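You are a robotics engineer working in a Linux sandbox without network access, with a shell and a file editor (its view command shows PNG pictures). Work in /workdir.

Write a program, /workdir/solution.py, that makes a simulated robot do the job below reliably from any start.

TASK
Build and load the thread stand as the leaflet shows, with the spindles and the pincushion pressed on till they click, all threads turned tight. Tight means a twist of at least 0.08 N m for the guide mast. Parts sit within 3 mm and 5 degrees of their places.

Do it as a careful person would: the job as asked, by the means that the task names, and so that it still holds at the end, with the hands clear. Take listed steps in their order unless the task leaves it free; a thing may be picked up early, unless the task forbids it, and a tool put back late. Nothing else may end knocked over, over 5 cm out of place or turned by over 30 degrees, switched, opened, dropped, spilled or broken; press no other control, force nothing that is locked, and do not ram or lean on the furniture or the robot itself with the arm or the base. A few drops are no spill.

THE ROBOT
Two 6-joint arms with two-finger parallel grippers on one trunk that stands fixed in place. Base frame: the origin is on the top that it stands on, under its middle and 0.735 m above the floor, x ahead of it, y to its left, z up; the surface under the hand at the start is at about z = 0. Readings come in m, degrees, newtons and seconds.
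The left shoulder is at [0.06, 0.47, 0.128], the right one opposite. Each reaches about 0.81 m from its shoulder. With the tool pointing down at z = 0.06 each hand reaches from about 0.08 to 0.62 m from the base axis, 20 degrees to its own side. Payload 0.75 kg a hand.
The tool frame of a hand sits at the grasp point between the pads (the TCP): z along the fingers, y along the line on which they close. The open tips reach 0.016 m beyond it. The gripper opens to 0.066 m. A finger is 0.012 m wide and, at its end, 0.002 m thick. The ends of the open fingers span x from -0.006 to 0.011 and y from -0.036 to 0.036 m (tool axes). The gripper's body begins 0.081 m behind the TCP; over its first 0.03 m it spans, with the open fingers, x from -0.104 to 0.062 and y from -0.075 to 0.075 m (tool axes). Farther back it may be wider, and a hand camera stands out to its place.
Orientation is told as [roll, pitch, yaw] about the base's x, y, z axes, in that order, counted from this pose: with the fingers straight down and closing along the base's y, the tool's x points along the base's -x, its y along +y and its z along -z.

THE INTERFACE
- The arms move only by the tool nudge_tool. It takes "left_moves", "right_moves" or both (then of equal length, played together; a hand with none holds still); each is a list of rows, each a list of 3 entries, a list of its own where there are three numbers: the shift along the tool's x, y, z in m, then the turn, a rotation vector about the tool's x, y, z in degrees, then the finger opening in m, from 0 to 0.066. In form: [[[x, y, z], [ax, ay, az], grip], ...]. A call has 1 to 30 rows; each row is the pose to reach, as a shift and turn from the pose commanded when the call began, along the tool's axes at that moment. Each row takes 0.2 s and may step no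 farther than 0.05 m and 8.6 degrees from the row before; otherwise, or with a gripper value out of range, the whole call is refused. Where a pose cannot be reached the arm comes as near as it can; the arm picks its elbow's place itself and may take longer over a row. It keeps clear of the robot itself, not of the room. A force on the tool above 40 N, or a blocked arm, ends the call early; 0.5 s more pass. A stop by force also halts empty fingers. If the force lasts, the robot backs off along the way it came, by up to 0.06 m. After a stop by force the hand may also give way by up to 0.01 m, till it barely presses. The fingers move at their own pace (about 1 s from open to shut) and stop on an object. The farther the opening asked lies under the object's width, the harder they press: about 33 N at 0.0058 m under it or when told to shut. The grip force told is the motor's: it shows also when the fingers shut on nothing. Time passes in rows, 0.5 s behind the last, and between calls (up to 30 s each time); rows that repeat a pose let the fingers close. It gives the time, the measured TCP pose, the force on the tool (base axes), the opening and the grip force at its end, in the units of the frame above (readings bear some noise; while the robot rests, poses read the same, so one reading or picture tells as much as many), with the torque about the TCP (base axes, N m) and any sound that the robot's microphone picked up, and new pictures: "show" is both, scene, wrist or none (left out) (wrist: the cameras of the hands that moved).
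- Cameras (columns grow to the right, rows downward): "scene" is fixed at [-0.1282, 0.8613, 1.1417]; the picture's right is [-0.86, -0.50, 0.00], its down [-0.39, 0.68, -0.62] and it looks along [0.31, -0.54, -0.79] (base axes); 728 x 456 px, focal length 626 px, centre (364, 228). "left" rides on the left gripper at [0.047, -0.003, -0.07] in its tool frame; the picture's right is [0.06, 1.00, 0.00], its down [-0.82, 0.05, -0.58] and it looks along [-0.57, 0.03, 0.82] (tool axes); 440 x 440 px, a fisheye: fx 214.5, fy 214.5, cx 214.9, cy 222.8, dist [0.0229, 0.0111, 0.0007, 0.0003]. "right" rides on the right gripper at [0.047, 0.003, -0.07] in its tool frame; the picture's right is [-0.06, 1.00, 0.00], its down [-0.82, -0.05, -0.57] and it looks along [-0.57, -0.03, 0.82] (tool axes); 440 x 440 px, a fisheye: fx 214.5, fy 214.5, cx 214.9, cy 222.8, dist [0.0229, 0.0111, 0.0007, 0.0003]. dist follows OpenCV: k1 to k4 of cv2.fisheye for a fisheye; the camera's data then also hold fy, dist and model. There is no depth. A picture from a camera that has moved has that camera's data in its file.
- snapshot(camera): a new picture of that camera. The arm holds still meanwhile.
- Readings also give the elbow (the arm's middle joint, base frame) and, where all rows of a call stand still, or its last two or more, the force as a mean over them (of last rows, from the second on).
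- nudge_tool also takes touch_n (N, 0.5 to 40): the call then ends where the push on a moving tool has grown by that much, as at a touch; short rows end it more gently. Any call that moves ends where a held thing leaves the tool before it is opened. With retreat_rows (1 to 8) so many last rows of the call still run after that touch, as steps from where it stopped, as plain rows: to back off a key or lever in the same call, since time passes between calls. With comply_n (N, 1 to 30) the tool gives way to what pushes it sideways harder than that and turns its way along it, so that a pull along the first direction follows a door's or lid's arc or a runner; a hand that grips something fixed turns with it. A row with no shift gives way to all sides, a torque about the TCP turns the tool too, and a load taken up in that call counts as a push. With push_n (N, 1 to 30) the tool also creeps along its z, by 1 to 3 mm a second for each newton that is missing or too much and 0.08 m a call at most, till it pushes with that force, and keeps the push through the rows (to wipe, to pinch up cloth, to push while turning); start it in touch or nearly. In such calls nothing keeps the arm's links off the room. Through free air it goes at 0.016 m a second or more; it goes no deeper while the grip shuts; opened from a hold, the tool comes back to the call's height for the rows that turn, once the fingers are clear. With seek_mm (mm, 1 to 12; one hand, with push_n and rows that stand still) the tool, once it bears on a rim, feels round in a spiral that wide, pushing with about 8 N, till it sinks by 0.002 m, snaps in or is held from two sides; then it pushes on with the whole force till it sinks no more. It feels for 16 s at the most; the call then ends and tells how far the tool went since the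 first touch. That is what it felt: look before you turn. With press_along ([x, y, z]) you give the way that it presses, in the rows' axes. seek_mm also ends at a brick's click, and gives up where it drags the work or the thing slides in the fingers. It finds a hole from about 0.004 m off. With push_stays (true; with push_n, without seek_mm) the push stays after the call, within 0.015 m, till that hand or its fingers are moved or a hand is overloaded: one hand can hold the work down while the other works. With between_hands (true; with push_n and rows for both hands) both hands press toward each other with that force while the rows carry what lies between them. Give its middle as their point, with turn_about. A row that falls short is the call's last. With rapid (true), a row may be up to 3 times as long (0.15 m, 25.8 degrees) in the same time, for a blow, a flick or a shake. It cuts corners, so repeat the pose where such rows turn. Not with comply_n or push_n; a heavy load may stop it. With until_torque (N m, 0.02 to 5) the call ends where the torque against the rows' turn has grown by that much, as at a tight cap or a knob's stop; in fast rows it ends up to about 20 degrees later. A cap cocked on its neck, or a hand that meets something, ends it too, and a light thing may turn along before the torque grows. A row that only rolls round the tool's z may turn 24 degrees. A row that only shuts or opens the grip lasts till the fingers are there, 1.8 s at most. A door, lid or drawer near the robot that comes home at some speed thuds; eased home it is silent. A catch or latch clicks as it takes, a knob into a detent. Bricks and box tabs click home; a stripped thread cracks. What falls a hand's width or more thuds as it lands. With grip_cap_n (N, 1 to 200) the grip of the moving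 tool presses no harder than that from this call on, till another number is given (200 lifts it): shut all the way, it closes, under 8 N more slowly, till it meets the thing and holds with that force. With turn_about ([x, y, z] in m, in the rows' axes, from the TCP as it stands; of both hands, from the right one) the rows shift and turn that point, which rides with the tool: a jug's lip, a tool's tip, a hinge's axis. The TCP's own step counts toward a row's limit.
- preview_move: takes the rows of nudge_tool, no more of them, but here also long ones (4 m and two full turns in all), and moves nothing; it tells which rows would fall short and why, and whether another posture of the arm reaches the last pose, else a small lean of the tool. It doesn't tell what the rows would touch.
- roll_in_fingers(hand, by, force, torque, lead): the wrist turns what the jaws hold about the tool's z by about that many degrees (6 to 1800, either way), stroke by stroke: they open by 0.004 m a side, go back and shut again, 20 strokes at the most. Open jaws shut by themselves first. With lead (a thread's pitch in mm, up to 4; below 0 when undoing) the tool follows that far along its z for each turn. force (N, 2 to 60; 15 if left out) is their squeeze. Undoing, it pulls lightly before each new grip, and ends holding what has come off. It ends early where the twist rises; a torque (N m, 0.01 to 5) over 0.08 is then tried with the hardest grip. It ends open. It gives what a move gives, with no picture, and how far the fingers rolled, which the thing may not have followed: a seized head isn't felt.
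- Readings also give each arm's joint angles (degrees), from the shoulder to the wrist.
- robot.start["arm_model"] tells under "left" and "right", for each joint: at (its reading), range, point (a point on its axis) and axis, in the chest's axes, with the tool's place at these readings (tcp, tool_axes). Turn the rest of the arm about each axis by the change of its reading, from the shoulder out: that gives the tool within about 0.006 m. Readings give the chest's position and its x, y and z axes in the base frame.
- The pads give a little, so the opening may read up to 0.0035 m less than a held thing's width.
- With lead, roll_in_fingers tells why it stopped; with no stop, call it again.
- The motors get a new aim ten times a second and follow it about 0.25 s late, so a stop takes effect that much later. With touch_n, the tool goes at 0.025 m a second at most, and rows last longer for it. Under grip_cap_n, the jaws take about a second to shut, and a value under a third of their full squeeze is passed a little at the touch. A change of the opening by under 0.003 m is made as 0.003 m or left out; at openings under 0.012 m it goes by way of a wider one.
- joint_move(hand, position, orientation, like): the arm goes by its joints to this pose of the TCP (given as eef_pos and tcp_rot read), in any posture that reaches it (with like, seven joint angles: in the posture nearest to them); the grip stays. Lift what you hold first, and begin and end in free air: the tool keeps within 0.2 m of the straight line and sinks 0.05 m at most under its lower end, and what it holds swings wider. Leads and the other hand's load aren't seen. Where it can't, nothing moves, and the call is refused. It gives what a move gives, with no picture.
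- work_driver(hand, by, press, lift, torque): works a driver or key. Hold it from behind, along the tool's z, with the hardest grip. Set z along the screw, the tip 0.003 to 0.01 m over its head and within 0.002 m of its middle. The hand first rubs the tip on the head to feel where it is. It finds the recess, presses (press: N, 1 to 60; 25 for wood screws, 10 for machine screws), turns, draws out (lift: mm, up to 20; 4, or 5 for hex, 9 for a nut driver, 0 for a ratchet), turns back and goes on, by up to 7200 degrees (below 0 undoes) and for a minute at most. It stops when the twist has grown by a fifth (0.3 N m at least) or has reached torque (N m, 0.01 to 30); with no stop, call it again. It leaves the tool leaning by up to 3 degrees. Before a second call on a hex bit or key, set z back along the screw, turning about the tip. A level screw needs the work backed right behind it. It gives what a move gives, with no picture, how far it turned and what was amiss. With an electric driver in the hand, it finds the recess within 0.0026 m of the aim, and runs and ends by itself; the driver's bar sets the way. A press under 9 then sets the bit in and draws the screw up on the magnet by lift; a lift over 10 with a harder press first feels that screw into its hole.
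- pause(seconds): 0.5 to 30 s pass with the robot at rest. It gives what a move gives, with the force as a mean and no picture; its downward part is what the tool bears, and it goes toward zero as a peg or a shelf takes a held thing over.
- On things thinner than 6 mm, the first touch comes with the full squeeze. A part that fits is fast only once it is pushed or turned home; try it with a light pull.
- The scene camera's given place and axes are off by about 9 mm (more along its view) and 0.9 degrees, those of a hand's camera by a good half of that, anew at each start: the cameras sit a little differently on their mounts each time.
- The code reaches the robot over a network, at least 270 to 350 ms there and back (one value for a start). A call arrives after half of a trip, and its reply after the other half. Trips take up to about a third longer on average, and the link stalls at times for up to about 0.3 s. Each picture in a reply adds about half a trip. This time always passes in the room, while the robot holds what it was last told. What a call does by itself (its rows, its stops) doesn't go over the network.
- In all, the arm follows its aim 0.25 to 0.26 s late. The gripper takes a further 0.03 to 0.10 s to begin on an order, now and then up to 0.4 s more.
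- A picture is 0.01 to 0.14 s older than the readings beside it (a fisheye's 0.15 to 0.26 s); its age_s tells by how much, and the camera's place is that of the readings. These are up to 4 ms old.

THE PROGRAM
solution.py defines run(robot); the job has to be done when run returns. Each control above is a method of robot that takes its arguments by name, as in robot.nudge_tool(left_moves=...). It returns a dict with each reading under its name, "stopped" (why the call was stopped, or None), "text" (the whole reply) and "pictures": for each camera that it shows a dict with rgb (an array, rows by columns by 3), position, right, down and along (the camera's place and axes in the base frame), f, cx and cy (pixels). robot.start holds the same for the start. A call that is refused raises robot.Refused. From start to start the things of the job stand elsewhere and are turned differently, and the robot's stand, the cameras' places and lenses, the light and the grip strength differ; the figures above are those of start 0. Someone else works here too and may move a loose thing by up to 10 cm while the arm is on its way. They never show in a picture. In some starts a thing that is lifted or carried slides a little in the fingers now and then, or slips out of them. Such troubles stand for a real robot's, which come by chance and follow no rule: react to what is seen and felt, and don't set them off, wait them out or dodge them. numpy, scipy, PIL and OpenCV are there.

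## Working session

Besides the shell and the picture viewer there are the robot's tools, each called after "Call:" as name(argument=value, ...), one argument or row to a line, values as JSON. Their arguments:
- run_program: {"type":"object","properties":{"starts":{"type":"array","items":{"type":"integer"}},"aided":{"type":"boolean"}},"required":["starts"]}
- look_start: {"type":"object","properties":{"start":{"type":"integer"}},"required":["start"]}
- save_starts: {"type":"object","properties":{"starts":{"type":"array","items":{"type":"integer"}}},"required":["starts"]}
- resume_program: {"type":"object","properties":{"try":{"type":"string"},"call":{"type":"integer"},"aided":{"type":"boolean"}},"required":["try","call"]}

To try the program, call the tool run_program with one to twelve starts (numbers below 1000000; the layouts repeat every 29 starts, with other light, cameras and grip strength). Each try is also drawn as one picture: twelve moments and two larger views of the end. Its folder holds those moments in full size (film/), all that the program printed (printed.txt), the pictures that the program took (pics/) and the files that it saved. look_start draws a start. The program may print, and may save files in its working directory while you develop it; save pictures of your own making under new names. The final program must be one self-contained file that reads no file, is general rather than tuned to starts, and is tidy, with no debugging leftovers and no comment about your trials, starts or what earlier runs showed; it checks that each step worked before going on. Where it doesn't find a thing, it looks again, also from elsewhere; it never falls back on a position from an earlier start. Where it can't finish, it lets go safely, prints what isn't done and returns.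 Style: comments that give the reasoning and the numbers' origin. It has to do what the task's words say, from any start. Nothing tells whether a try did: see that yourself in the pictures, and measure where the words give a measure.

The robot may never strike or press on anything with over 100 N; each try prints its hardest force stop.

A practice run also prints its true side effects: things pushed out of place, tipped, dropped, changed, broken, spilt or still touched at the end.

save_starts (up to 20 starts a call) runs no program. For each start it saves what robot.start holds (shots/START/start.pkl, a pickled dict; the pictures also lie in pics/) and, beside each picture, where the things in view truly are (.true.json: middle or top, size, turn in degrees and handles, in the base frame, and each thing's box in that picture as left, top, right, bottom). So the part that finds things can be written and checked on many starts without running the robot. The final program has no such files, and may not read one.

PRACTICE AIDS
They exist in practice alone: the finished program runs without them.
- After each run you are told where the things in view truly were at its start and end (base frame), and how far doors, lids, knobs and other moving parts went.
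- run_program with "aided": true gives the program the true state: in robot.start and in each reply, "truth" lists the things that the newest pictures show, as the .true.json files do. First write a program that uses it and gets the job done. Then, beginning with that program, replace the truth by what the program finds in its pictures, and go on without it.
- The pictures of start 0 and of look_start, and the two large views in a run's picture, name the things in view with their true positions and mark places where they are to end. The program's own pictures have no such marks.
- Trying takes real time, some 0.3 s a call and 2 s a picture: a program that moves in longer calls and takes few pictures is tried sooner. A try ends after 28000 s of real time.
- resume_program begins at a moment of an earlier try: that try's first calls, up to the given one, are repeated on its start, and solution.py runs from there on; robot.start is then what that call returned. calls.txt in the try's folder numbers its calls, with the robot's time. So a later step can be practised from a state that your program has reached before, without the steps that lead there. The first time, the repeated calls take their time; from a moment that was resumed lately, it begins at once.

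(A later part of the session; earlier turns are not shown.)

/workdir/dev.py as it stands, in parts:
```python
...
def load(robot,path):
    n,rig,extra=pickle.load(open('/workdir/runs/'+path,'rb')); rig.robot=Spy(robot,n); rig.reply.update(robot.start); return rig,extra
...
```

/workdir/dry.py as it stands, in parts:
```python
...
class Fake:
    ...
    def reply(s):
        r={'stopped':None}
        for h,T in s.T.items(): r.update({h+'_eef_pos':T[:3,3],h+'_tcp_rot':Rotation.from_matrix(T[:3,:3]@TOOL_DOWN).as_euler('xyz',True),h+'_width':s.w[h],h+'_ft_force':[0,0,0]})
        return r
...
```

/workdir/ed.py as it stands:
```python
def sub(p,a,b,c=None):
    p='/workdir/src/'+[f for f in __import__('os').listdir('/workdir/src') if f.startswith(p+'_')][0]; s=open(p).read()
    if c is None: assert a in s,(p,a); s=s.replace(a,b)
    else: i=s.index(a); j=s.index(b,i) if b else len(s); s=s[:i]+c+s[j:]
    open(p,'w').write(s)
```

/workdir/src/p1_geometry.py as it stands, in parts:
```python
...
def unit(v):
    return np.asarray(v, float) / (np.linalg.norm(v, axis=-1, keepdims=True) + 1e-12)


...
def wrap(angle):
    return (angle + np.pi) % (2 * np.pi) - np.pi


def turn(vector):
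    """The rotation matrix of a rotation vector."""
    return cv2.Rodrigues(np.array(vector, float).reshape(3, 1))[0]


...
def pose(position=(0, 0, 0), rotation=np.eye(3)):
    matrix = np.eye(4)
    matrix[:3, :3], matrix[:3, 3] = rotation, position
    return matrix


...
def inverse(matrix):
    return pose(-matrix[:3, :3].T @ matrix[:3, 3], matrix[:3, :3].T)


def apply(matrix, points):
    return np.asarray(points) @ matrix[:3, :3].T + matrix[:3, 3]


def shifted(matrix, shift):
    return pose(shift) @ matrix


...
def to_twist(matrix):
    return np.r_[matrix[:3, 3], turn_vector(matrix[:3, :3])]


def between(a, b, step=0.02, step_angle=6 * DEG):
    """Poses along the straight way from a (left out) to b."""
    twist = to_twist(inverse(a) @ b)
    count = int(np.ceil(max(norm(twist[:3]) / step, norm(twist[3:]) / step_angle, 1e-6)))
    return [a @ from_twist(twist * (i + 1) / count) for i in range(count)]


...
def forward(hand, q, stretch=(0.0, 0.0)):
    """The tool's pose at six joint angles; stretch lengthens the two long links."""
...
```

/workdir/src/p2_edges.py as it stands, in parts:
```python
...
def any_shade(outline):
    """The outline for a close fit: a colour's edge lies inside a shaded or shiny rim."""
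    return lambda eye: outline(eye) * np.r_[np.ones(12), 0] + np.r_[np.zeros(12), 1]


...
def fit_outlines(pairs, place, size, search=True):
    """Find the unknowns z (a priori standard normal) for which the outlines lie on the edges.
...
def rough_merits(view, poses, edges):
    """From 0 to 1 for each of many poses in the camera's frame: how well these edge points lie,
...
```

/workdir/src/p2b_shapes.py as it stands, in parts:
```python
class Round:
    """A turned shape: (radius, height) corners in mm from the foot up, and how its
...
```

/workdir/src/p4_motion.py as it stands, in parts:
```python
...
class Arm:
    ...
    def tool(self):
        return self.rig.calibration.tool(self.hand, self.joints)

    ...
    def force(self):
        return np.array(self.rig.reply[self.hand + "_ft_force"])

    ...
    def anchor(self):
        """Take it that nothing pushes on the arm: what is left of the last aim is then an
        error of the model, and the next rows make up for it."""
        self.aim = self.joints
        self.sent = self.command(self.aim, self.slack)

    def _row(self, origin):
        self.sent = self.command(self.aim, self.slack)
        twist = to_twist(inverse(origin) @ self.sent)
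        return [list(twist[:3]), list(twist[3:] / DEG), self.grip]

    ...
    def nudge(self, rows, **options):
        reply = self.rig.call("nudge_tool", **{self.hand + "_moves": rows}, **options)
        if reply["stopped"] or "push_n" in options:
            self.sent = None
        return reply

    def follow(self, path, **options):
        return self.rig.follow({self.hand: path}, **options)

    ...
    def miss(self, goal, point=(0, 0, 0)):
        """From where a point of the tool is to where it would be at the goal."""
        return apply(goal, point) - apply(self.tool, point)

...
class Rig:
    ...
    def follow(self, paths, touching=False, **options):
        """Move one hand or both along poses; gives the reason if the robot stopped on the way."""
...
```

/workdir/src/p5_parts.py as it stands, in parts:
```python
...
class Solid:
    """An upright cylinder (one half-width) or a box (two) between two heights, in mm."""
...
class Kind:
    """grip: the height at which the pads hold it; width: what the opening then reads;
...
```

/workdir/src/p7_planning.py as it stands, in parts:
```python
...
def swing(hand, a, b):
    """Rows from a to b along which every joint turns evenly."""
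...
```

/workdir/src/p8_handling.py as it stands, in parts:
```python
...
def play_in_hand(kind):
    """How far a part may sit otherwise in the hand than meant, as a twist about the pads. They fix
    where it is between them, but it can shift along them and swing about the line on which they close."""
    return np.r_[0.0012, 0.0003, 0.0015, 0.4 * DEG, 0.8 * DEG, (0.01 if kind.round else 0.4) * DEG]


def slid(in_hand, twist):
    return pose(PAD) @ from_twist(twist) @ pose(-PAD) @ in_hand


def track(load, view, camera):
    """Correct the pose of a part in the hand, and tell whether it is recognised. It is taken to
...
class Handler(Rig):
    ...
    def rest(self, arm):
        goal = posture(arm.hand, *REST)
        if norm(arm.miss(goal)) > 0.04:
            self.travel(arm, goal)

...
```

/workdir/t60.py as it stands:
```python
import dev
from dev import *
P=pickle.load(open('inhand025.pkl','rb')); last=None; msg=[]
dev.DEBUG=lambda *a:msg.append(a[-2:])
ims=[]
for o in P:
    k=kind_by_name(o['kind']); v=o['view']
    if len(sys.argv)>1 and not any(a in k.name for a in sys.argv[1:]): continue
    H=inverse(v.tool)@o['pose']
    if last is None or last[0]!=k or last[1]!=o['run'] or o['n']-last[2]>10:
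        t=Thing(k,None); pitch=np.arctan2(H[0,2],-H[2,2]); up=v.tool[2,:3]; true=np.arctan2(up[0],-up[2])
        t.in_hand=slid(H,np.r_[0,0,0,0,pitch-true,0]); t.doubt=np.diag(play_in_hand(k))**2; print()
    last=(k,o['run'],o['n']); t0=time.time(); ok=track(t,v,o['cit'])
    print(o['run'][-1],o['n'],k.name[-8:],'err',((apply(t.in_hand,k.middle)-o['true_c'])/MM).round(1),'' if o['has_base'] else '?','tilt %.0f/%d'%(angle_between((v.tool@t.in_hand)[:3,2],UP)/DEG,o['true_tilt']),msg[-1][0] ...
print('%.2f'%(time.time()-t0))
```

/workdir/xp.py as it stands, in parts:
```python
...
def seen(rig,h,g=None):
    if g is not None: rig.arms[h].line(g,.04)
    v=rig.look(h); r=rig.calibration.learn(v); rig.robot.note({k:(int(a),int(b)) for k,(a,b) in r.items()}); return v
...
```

View /workdir/v/m.png

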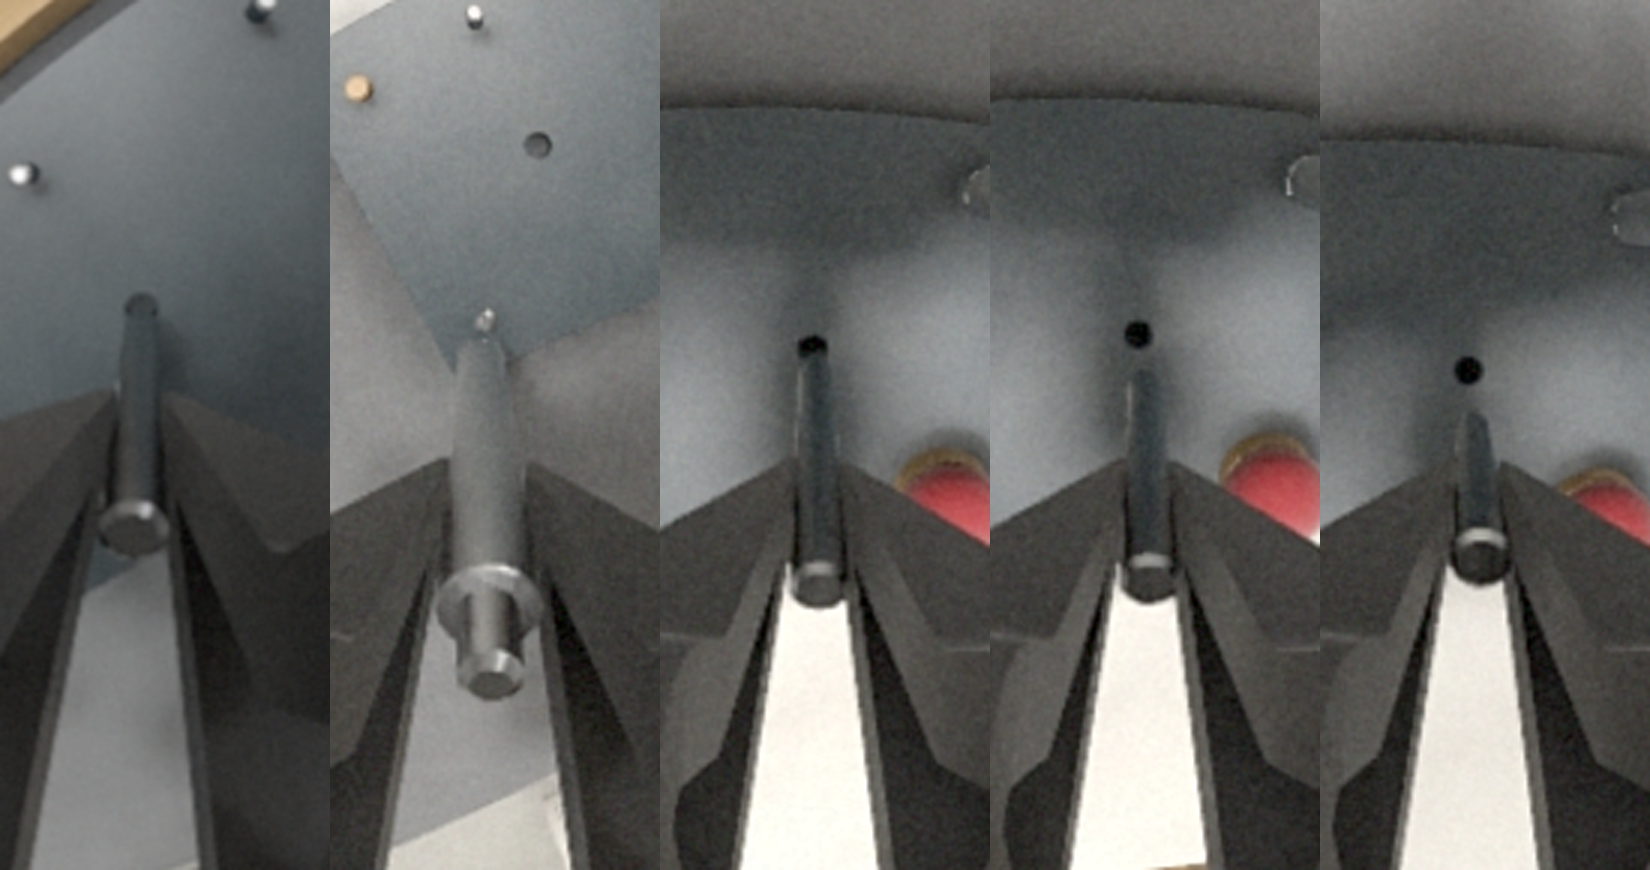

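```bash
cd /workdir && cat > e1.py <<'EOF'
from ed import sub
sub('p5','MAST = Kind','HOLDER = Kind','''MAST = Kind("mast",
            Round([(6.9, 0), (6.9, 134.6), (5.5, 136), (3.9, 136), (3.9, 147.8), (2.4, 149.3)], ANY_SHADE,
                  [(5.5, 136, ANY_SHADE), (2.4, 149.3, ANY_SHADE)], spacing=1.3).outline,
            [Solid(7, 0, 136), Solid(3.9, 136, 149)], (), 82, 12.5, [90])
SPINDLE = Kind("spindle",
               Round([(3.8, 0), (3.8, 89), (2.8, 90)], ANY_SHADE, [(2.8, 90, ANY_SHADE)], spacing=0.8).outline,
               [Solid(3.8, 0, 90)], (), 38, 6.6, [90])
''')
sub('p8','def track(','class Handler','''def track(load, view, camera, bumped):
    """Correct the pose of a part in the hand, and tell whether it is recognised. It is taken to have
    moved only if that explains clearly more of its edges. From one camera a slide and a swing can look
    alike; but its weight makes it slide down, and a bump makes it swing."""
    outline, back = any_shade(load.kind.outline), inverse(camera)

    def fit_near(start, doubt, handicap):
        factor = np.linalg.cholesky(doubt)
        fit = fit_outlines([(view, outline)], lambda z: [back @ slid(start, factor @ z)], 6)
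        return (fit.found[0] / (fit.seen[0] + 3) - handicap, slid(start, factor @ fit.z),
                factor @ np.linalg.inv(fit.weight) @ factor.T)

    play = np.diag(play_in_hand(load.kind)) ** 2
    options = [fit_near(load.in_hand, load.doubt + 0.1**2 * play + np.diag([0, 0, 0, 0, bumped * 0.3 * DEG, 0]) ** 2, 0)]
    if options[0][0] < 0.85:
        down = unit(-view.tool[2, :3] * [1, 0, 1])
        aside, sunk = MM * np.mgrid[-4:4.1, -8:22.1].reshape(2, -1)
        shifts, leads = aside[:, None] * np.cross(EY, down) + sunk[:, None] * down, []
        for angle in DEG * np.r_[-40:-10:3, -10:10, 10:41:3]:
            swung = slid(load.in_hand, np.r_[0, 0, 0, angle * EY])
            poses = np.tile(swung, (len(shifts), 1, 1))
            poses[:, :3, 3] += shifts
            oddness = (0.02 * np.log1p(abs(angle) / DEG) * (0.7 if bumped else 2) + 15 * abs(aside)
                       + 0.02 * np.log1p(abs(sunk) / MM) * np.where(bumped | (sunk < 0), 2.5, 0.7))
            merits = rough_merits(view, back @ poses, outline(apply(inverse(swung), camera[:3, 3]))) - 0.7 * oddness
            leads.append((merits.max(), poses[merits.argmax()], oddness[merits.argmax()]))
        options += [fit_near(start, load.doubt + 0.4**2 * play + np.diag([0, 0, 0, 0, DEG, 0]) ** 2, 0.04 + oddness)
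                    for _, start, oddness in sorted(leads, key=lambda lead: -lead[0])[:3]]
    merit, where, doubt = max(options, key=lambda option: option[0])
    if DEBUG: DEBUG("note", "in hand", load.kind.name, (to_twist(pose(-PAD) @ where @ inverse(load.in_hand) @ pose(PAD)) * [1e3, 1e3, 1e3, 57, 57, 57]).round(1), "%.2f %.2f" % (options[0][0], merit))
    if merit > 0.42:
        load.in_hand, load.doubt = where, doubt
    return merit > 0.42


''')
EOF
python3 e1.py && sed -i "s/    last=(k,o\['run'\],o\['n'\]); t0=time.time(); ok=track(t,v,o\['cit'\])/    t.c=getattr(t,'c',0)+1; last=(k,o['run'],o['n']); t0=time.time(); ok=track(t,v,o['cit'],t.c>2)/" t60.py && python3 t60.py 2>&1 | cut -c1-200 | grep -v '^$'
```

```text
3 49 uide bar err [ 0.3 -0.7  0.5]  tilt 0/0 [ 0.   0.2 -0.2] 0.97 0.97  | 
3 57 e holder err [ 1.5 -0.5  0.1]  tilt 1/0 [ 0.1 -0.   0.9] 0.76 0.76 
3 59 e holder err [ 2.1 -0.5  1.2]  tilt 1/2 [-0.1  0.4  0.2] 0.77 0.77  | 3 61 e holder err [ 1.5 -0.6  1.1]  tilt 1/3 [-0.1  0.1 -0.2] 0.79 0.79 
3 97 mast err [1.4 0.8 1.3]  tilt 1/1 [-0.4  0.3 -0.7] 0.75 0.75  | 3 100 mast err [ 0.8 -0.3 -0.5]  tilt 0/0 [-0.   0.  -0.1] 0.74 0.74 
3 144 mast err [ 1.6 -0.2  1. ]  tilt 0/1 [-0.4  0.4 -0.1] 0.70 0.70  | 3 147 mast err [-0.2  0.8 -0.3]  tilt 0/0 [ 0.  -0.2 -0.1] 0.66 0.66 
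3 153 mast err [-2.3  0.7 -0.6]  tilt 1/2 [-0.2 -0.5  0.5] 0.63 0.63  | 3 159 mast err [-0.4  0.9 -1.1]  tilt 3/3 [0.3 0.3 2.3] 0.53 0.61 
3 165 mast err [-0.6  0.9 -0.3]  tilt 3/3 [ 0.  -0.2  0.4] 0.65 0.65  | 3 171 mast err [-0.9  0.9 -0.4]  tilt 3/4 [ 0.1 -0.4  1. ] 0.69 0.69 
3 177 mast err [-0.5  0.3 -0.5]  tilt 3/4 [ 0.1 -0.1  0.6] 0.68 0.68  | 
3 218 ncushion err [ 22.7 -14.5 -97.9]  tilt 0/0 [ 0.4 -3.5 -0.2] 0.95 0.95 
3 221 ncushion err [39.5 85.7 14.5]  tilt 2/0 [ 0.2 -0.4 -0.1] 0.89 0.89  | 3 227 ncushion err [42.6 85.8 11.6]  tilt 3/0 [ 0.1 -0.2 -0.2] 0.90 0.90 
3 233 ncushion err [38.8 86.7  9.2]  tilt 4/0 [ 0.2 -0.2  0. ] 0.89 0.89  | 3 239 ncushion err [38.5 85.1  6.6]  tilt 4/0 [ 0.1 -0.1  0.1] 0.92 0.92 
3 245 ncushion err [39.3 85.6  9.7]  tilt 4/0 [ 0.  -0.1  0. ] 0.90 0.90  | 
3 264 spindle err [4.1 0.5 0.2]  tilt 0/0 [ 0.1 -0.2 -0.1] 0.86 0.86 
3 268 spindle err [-0.2 -0.2 -0.4]  tilt 0/1 [ 0.2 -0.4  0.1] 0.84 0.84  | 
3 287 spindle err [-0.6  0.2  0.8]  tilt 1/0 [-0.1  0.1 -0.4] 0.81 0.81 
3 290 spindle err [-3.1  4.9 -0.1]  tilt 3/1 [0.9 0.2 3. ] 0.74 0.76  | 3 296 spindle err [-5.5  4.2  0.2]  tilt 4/4 [-0.8 -0.6 -0. ] 0.64 0.70 
3 302 spindle err [-5.6  4.  -1.1]  tilt 6/6 [ 0.3 -0.6  1.4] 0.68 0.71  | 3 308 spindle err [-4.8  4.4 -0.6]  tilt 9/9 [ 0.2 -0.6  3.1] 0.40 0.72 
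3 314 spindle err [-5.6  4.7 -1.8]  tilt 10/10 [ 0.4 -0.7  0.9] 0.82 0.82  | 
3 343 spindle err [-6.8  2.3  0.8]  tilt 0/0 [ 0.1 -0.4  0.1] 0.79 0.79 
3 347 spindle err [ 0.4  0.1 -0.3]  tilt 0/0 [ 0.1 -0.2 -0.1] 0.82 0.82  | 
3 365 e holder err [-0.2  0.8 -0.3]  tilt 0/0 [ 0.3 -0.7  0.3] 0.79 0.79 
3 369 e holder err [ 1.   0.6 -1.2]  tilt 2/2 [ 0.1 -0.1  0.1] 0.75 0.75  | 
3 382 e holder err [-1.   0.9  0.4]  tilt 24/22 [-2.4 -0.1 24.3] 0.51 0.52 
3 388 e holder err [-0.8  0.2  1. ]  tilt 24/21 [ 0.   0.  -0.1] 0.70 0.70  | 3 394 e holder err [-1.3  0.4  0.6]  tilt 4/3 [-0.6  0.6  5.8] 0.44 0.71 
3 400 e holder err [-0.3  0.4  0.7]  tilt 5/5 [-0.2  0.2  0.9] 0.76 0.76  | 
3 419 e holder err [2. 1. 1.]  tilt 1/0 [0.1 0.2 1.5] 0.73 0.76 
3 422 e holder err [ 0.3  0.5 -0.4]  tilt 1/2 [ 0.  -0.1 -0. ] 0.80 0.80  | 
3 438 e holder err [0.4 1.1 1.1]  tilt 0/1 [ 0.3 -0.9  0.1] 0.83 0.83 
3 442 e holder err [ 0.1 -0.3 -0.8]  tilt 1/2 [ 0.1 -0.4 -0.1] 0.72 0.72  | 
3 460 lue cone err [-3.6  4.8 -2.4]  tilt 0/0 [-1.4  0.3 -0.2] 0.59 0.59 
3 462 lue cone err [-2.1 -1.  -2.7]  tilt 1/1 [0.  0.5 0.1] 0.58 0.58  | 3 464 lue cone err [-2.6 -0.7 -2.5]  tilt 2/2 [0.  0.2 0.1] 0.65 0.65 
3 478 lue cone err [-0.7  0.6 -3.6]  tilt 1/0 [-0.5  0.4 -0.3] 0.63 0.63  | 3 481 lue cone err [-1.5  1.2 -2.6]  tilt 2/2 [-0.  -0.  -0.1] 0.51 0.51 
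3 497 ige cone err [ 1.1  1.3 -3.7]  tilt 1/0 [ 0.3  0.7 -0.5] 0.56 0.56  | 3 500 ige cone err [ 1.1  0.9 -4. ]  tilt 1/0 [ 0.1 -0.  -0. ] 0.59 0.59 
3 517 ink cone err [-0.7 -2.   0. ]  tilt 0/0 [-0.6  2.5  0.3] 0.63 0.66  | 3 521 ink cone err [1.  1.  1.4]  tilt 3/1 [0.4 0.3 2.2] 0.63 0.69 
3 538 e bobbin err [-2.  -0.3  1.3]  tilt 0/0 [ 0.5 -0.8 -0.1] 0.87 0.87  | 3 540 e bobbin err [-2.  -1.3  1. ]  tilt 1/1 [ 0. -0.  0.] 0.89 0.89 
3 542 e bobbin err [-2.2 -1.4  1.2]  tilt 1/1 [ 0.  -0.1 -0. ] 0.83 0.83  | 
3 557 e bobbin err [-0.3  0.4  0.1]  tilt 0/0 [ 1.5 -3.1 -0. ] 0.93 0.93 
3 561 e bobbin err [-0.4 -0.2  1. ]  tilt 1/2 [ 0.  -0.3 -0.5] 0.75 0.78  | 
3 578 e bobbin err [-1.4  0.3  0.5]  tilt 0/0 [-0.4  0.4 -0.1] 0.85 0.85 
3 580 e bobbin err [-1.  -0.8  1.5]  tilt 1/1 [-0.1  0.2 -0.1] 0.85 0.85  | 3 582 e bobbin err [-1.2 -1.1  0.8]  tilt 1/1 [-0.  -0.  -0.1] 0.76 0.76 
3 597 e bobbin err [-1.  -0.1 -0.6]  tilt 0/0 [ 1.5 -3.1 -0.1] 0.87 0.87  | 
4 49 e holder err [ 3.  -0.2 -0.7]  tilt 1/0 [ 0.5 -1.1  0.8] 0.77 0.77 
4 51 e holder err [ 3.2  0.5 -1.4]  tilt 2/3 [-0.   0.2  0.4] 0.80 0.80  | 4 53 e holder err [ 3.7  0.8 -1.3]  tilt 3/4 [-0.  -0.   0.1] 0.82 0.82 
4 89 mast err [ 2.3 -0.   0.2]  tilt 1/0 [-0.9  0.8 -0.6] 0.75 0.75  | 4 92 mast err [ 1.   0.2 -0.8]  tilt 1/1 [ 0.  -0.2 -0.1] 0.74 0.74 
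4 98 mast err [ 0.5  0.2 -0.3]  tilt 0/0 [ 0.  -0.  -0.2] 0.70 0.70  | 
4 138 mast err [-0.9  1.   3.3]  tilt 1/1 [-1.1 15.3  0.9] 0.53 0.64 
4 141 mast err [-4.   1.3  3. ]  tilt 2/2 [-0.1  0.3 -1. ] 0.66 0.67  | 4 147 mast err [-1.4  1.1 14.8]  tilt 1/3 [ 0.2 -0.   0.1] 0.49 0.49 
4 153 mast err [-4.9  2.1  4.5]  tilt 4/3 [-2.2 -9.6 -0.8] 0.37 0.44  | 
4 194 ncushion err [  44.6   16.8 -107.7]  tilt 1/0 [ 0.4 -2.6 -0.5] 0.88 0.88 
4 197 ncushion err [26.  89.  19.6]  tilt 4/0 [ 0.1 -0.1 -0.2] 0.87 0.87  | 
4 217 spindle err [ 2.1  0.8 -0.8]  tilt 1/1 [ 0.  -0.2 -0.8] 0.84 0.84 
4 221 spindle err [-0.2 -1.  -0.7]  tilt 0/1 [ 0.4 -0.1 -0.2] 0.77 0.77  | 
4 238 spindle err [ 0.9  0.4 -0.6]  tilt 1/0 [ 0.3 -0.6 -0.6] 0.86 0.86 
4 241 spindle err [-0.5  0.6 -0.8]  tilt 0/0 [ 0.3  0.  -0.1] 0.82 0.82  | 
4 257 spindle err [ 1.8  0.8 -0.2]  tilt 0/0 [-0.1 -0.1 -0.1] 0.86 0.86 
4 261 spindle err [ 0.8 -0.3 -0. ]  tilt 0/0 [0.1 0.  0. ] 0.69 0.69  | 4 267 spindle err [ 1.7 -0.4  0.7]  tilt 2/4 [ 0.3  0.1 -1. ] 0.66 0.66 
4 273 spindle err [ 0.6  0.  -0.4]  tilt 4/4 [-0.1 -0.7 -3.1] 0.63 0.80  | 4 279 spindle err [ 0.8 -0.6 -0. ]  tilt 5/5 [ 0.  -0.1 -0.4] 0.83 0.83 
4 285 spindle err [0.4 0.2 0.3]  tilt 5/5 [-0.1 -0.1 -0.7] 0.83 0.83  | 4 291 spindle err [ 0.2 -0.5 -0.6]  tilt 3/3 [-0.1 -0.1 -3.8] 0.58 0.72 
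4 297 spindle err [ 0.2 -0.6  0.8]  tilt 6/6 [-0.2  0.  -3.2] 0.53 0.71  | 4 303 spindle err [ 0.6 -1.   0.7]  tilt 3/2 [ 0.6 -0.6 -0.5] 0.81 0.82 
4 309 spindle err [ 2.7 -1.  -1. ]  tilt 1/0 [ 0.5 -0.2 -1.4] 0.72 0.79  | 
4 329 e holder err [ 2.5 -0.1  0.3]  tilt 1/1 [ 0.4 -0.7  0.8] 0.79 0.79 
4 332 e holder err [ 1.7  0.1 -0.7]  tilt 2/4 [ 0.1 -0.2  0.1] 0.79 0.79  | 
4 349 e holder err [ 1.1  2.1 -0.6]  tilt 1/0 [ 0.4 -1.   0.7] 0.81 0.81 
4 353 e holder err [ 2.  -0.4 -0.5]  tilt 2/3 [0.1 0.  0.4] 0.78 0.78  | 4 359 e holder err [ 4.3 -0.3 -1.8]  tilt 3/16 [0.1 0.1 0.2] 0.45 0.45 
4 365 e holder err [ 4.8  0.1 -3.2]  tilt 17/20 [-0.3  0.6 33.6] 0.40 0.56  | 4 371 e holder err [ 4.   0.3 -1.9]  tilt 16/18 [-0.   0.  -0.4] 0.61 0.61 
4 377 e holder err [ 3.4  0.3 -2.7]  tilt 16/17 [ 0.1 -0.1 -0.4] 0.57 0.57  | 
4 394 e holder err [3.7 3.4 1.2]  tilt 7/21 [1.1 2.9 0.4] 0.51 0.51 
4 398 e holder err [ 3.7  0.  -0.1]  tilt 24/4 [ 0.3 -0.4  0. ] 0.57 0.57  | 4 404 e holder err [ 6.7 -0.5 -2.4]  tilt 24/48 [ 0. -0.  0.] 0.41 0.41 LOST
1.43
```

```bash
cd /workdir && cat > e2.py <<'EOF'
from ed import sub
sub('p4','''MAX_ROWS = 30''','''# The servos' stiffness in N m per radian, from how far the joints give when the tool pushes.
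STIFFNESS = np.array([43, 265, 227, 10, 37, 10])
MAX_ROWS = 30''')
sub('p4','''        self.grip = OPEN
        self.load = None
''','''        self.jitter = np.eye(4)  # by how much the latest picture put the tool off the calibration's model
        self.grip = OPEN
        self.load = None
''')
sub('p4','''        return self.rig.calibration.tool(self.hand, self.joints)
''','''        return self.rig.calibration.tool(self.hand, self.joints) @ self.jitter

    def joints_at(self, tool):
        return self.rig.calibration.joints(self.hand, tool @ inverse(self.jitter))
''')
sub('p4','    def rows(self, path','    def nudge(self','''    def rows(self, path, steady=False):
        """A row for each pose, with the friction's play taken up; if steady, not the shoulder's."""
        self.anchor()
        origin, rows = self.sent, []
        for tool in path:
            aim = self.joints_at(tool)
            change, self.aim = wrap(aim - self.aim), aim
            change[1] *= not steady
            # The play is taken up faster than the joint moves, but not at once.
            self.slack = np.clip(self.slack + 6 * change, -PLAY, PLAY)
            rows.append(self._row(origin))
        return rows

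    def bear(self, force, point=PAD):
        """Aim the joints so that a point of the tool pushes straight down with this force. A plain
        move down would also push it outward, as the soft joints give way unevenly."""
        if self.sent is None:
            self.anchor()
        joints, origin, rows = self.joints, self.sent, []
        heights = [apply(forward(self.hand, joints + 1e-4 * e), point)[2] for e in [*np.eye(6), np.zeros(6)]]
        give = -force * (heights[:6] - heights[6]) / 1e-4 / STIFFNESS
        first, last = np.r_[self.aim, self.slack], np.r_[joints + give, np.clip(give, -PLAY, PLAY)]
        for both in np.linspace(first, last, 3 + int(abs(last - first).max() / DEG))[1:]:
            self.aim, self.slack = both[:6], both[6:]
            rows.append(self._row(origin))
        return self.nudge(rows[:MAX_ROWS])

''')
sub('p4','if reply["stopped"] or "push_n" in options:','if reply["stopped"]:')
sub('p4','    def miss(self','''    def miss(self''','''    def ease(self, goal, point, step, **options):
        """A short, exact move of a point of the tool. The shoulder has too much play for that, so
        it turns only as for a plain descent, and a slight tilt about the point does the rest."""
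        shoulder = self.joints_at(shifted(self.tool, self.miss(goal, point) * UP))[1]
        pivot = apply(goal, point)

        def tilted(degrees):
            axis = unit(np.cross(UP, pivot - SHOULDER[self.hand]))
            return pose(pivot, turn(degrees * DEG * axis)) @ pose(-pivot) @ goal

        level, leaning = (self.joints_at(tilted(degrees))[1] for degrees in (0, 1))
        degrees = (shoulder - level) / (leaning - level)
        path = between(self.tool, tilted(np.clip(degrees, -1.2, 1.2)), step, DEG)
        return self.follow(path, steady=abs(degrees) < 1.3, **options)

''')
sub('p4','def follow(self, paths, touching=False, **options):','def follow(self, paths, steady=False, **options):')
sub('p4','rows(path[first:first + MAX_ROWS], touching)','rows(path[first:first + MAX_ROWS], steady)')
sub('p4','OPEN = 0.066\n','OPEN = 0.066\nPAD = np.array([0.003, 0.0, 0.011])  # where the pads hold: in their middle, 5 mm from their ends\n')
sub('p7','PAD = np.array([0.003, 0.0, 0.011])  # where the pads hold: in their middle, 5 mm from their ends\n','')
EOF
python3 e2.py && grep -n "heard" -r runs/025_start3/trace.txt | cut -c1-60,200-420 | head -12; grep -n "touch_n" runs/*/trace.txt | cut -c1-520 | head -5
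```

```text
413:251 nudge_tool {'right_moves': 5, 'push_n': 10, 'press_a, -22.9, 69.4] F[-2.2, -5.8, 13.8] T[-0.35, 0.05, -0.03] w31.3 f32  heard: snap
455:274 nudge_tool {'left_moves': 5, 'push_n': 10, 'press_al5, -2.8, -95.8] F[-3.3, 3.6, 12.4] T[-0.06, -0.01, -0.01] w6.5 f32  heard: snap
591:352 nudge_tool {'left_moves': 5, 'push_n': 6, 'press_alo, -3.4, -176.0] F[-0.7, -0.1, 6.7] T[0.13, -0.13, -0.05] w6.5 f32  heard: snap
647:386 nudge_tool {'left_moves': 4} t807.7 [284.4 243.3 135
654:391 nudge_tool {'left_moves': 6} t817.0 [288.8 247.4 120
656:392 nudge_tool {'left_moves': 4} t818.7 [283.5 249.9 121
663:397 nudge_tool {'left_moves': 6} t827.3 [288.2 247.8 120
665:398 nudge_tool {'left_moves': 4} t829.0 [284.5 250.8 123
747:446 nudge_tool {'left_moves': 17} t956.4 [280.7 109.9  5
runs/012_start18/trace.txt:23:89 nudge_tool {'left_moves': 8, 'touch_n': 5} t169.8 [331.5 -21.5 138.2] [2.2, 1.4, -48.4] F[-3.4, 5.8, -1.1] T[-0.13, -0.15, 0.01] w12.5 f31 STOP:stopped in row 3 (left hand): the force on the tool changed by as much as was asked; the commanded pose now lies on the row's line, as far along as the tool got stopped in row 3 (left hand): the force on the tool changed by as much as was asked; the commanded pose now lies on the row's line, as far along as the tool got
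```

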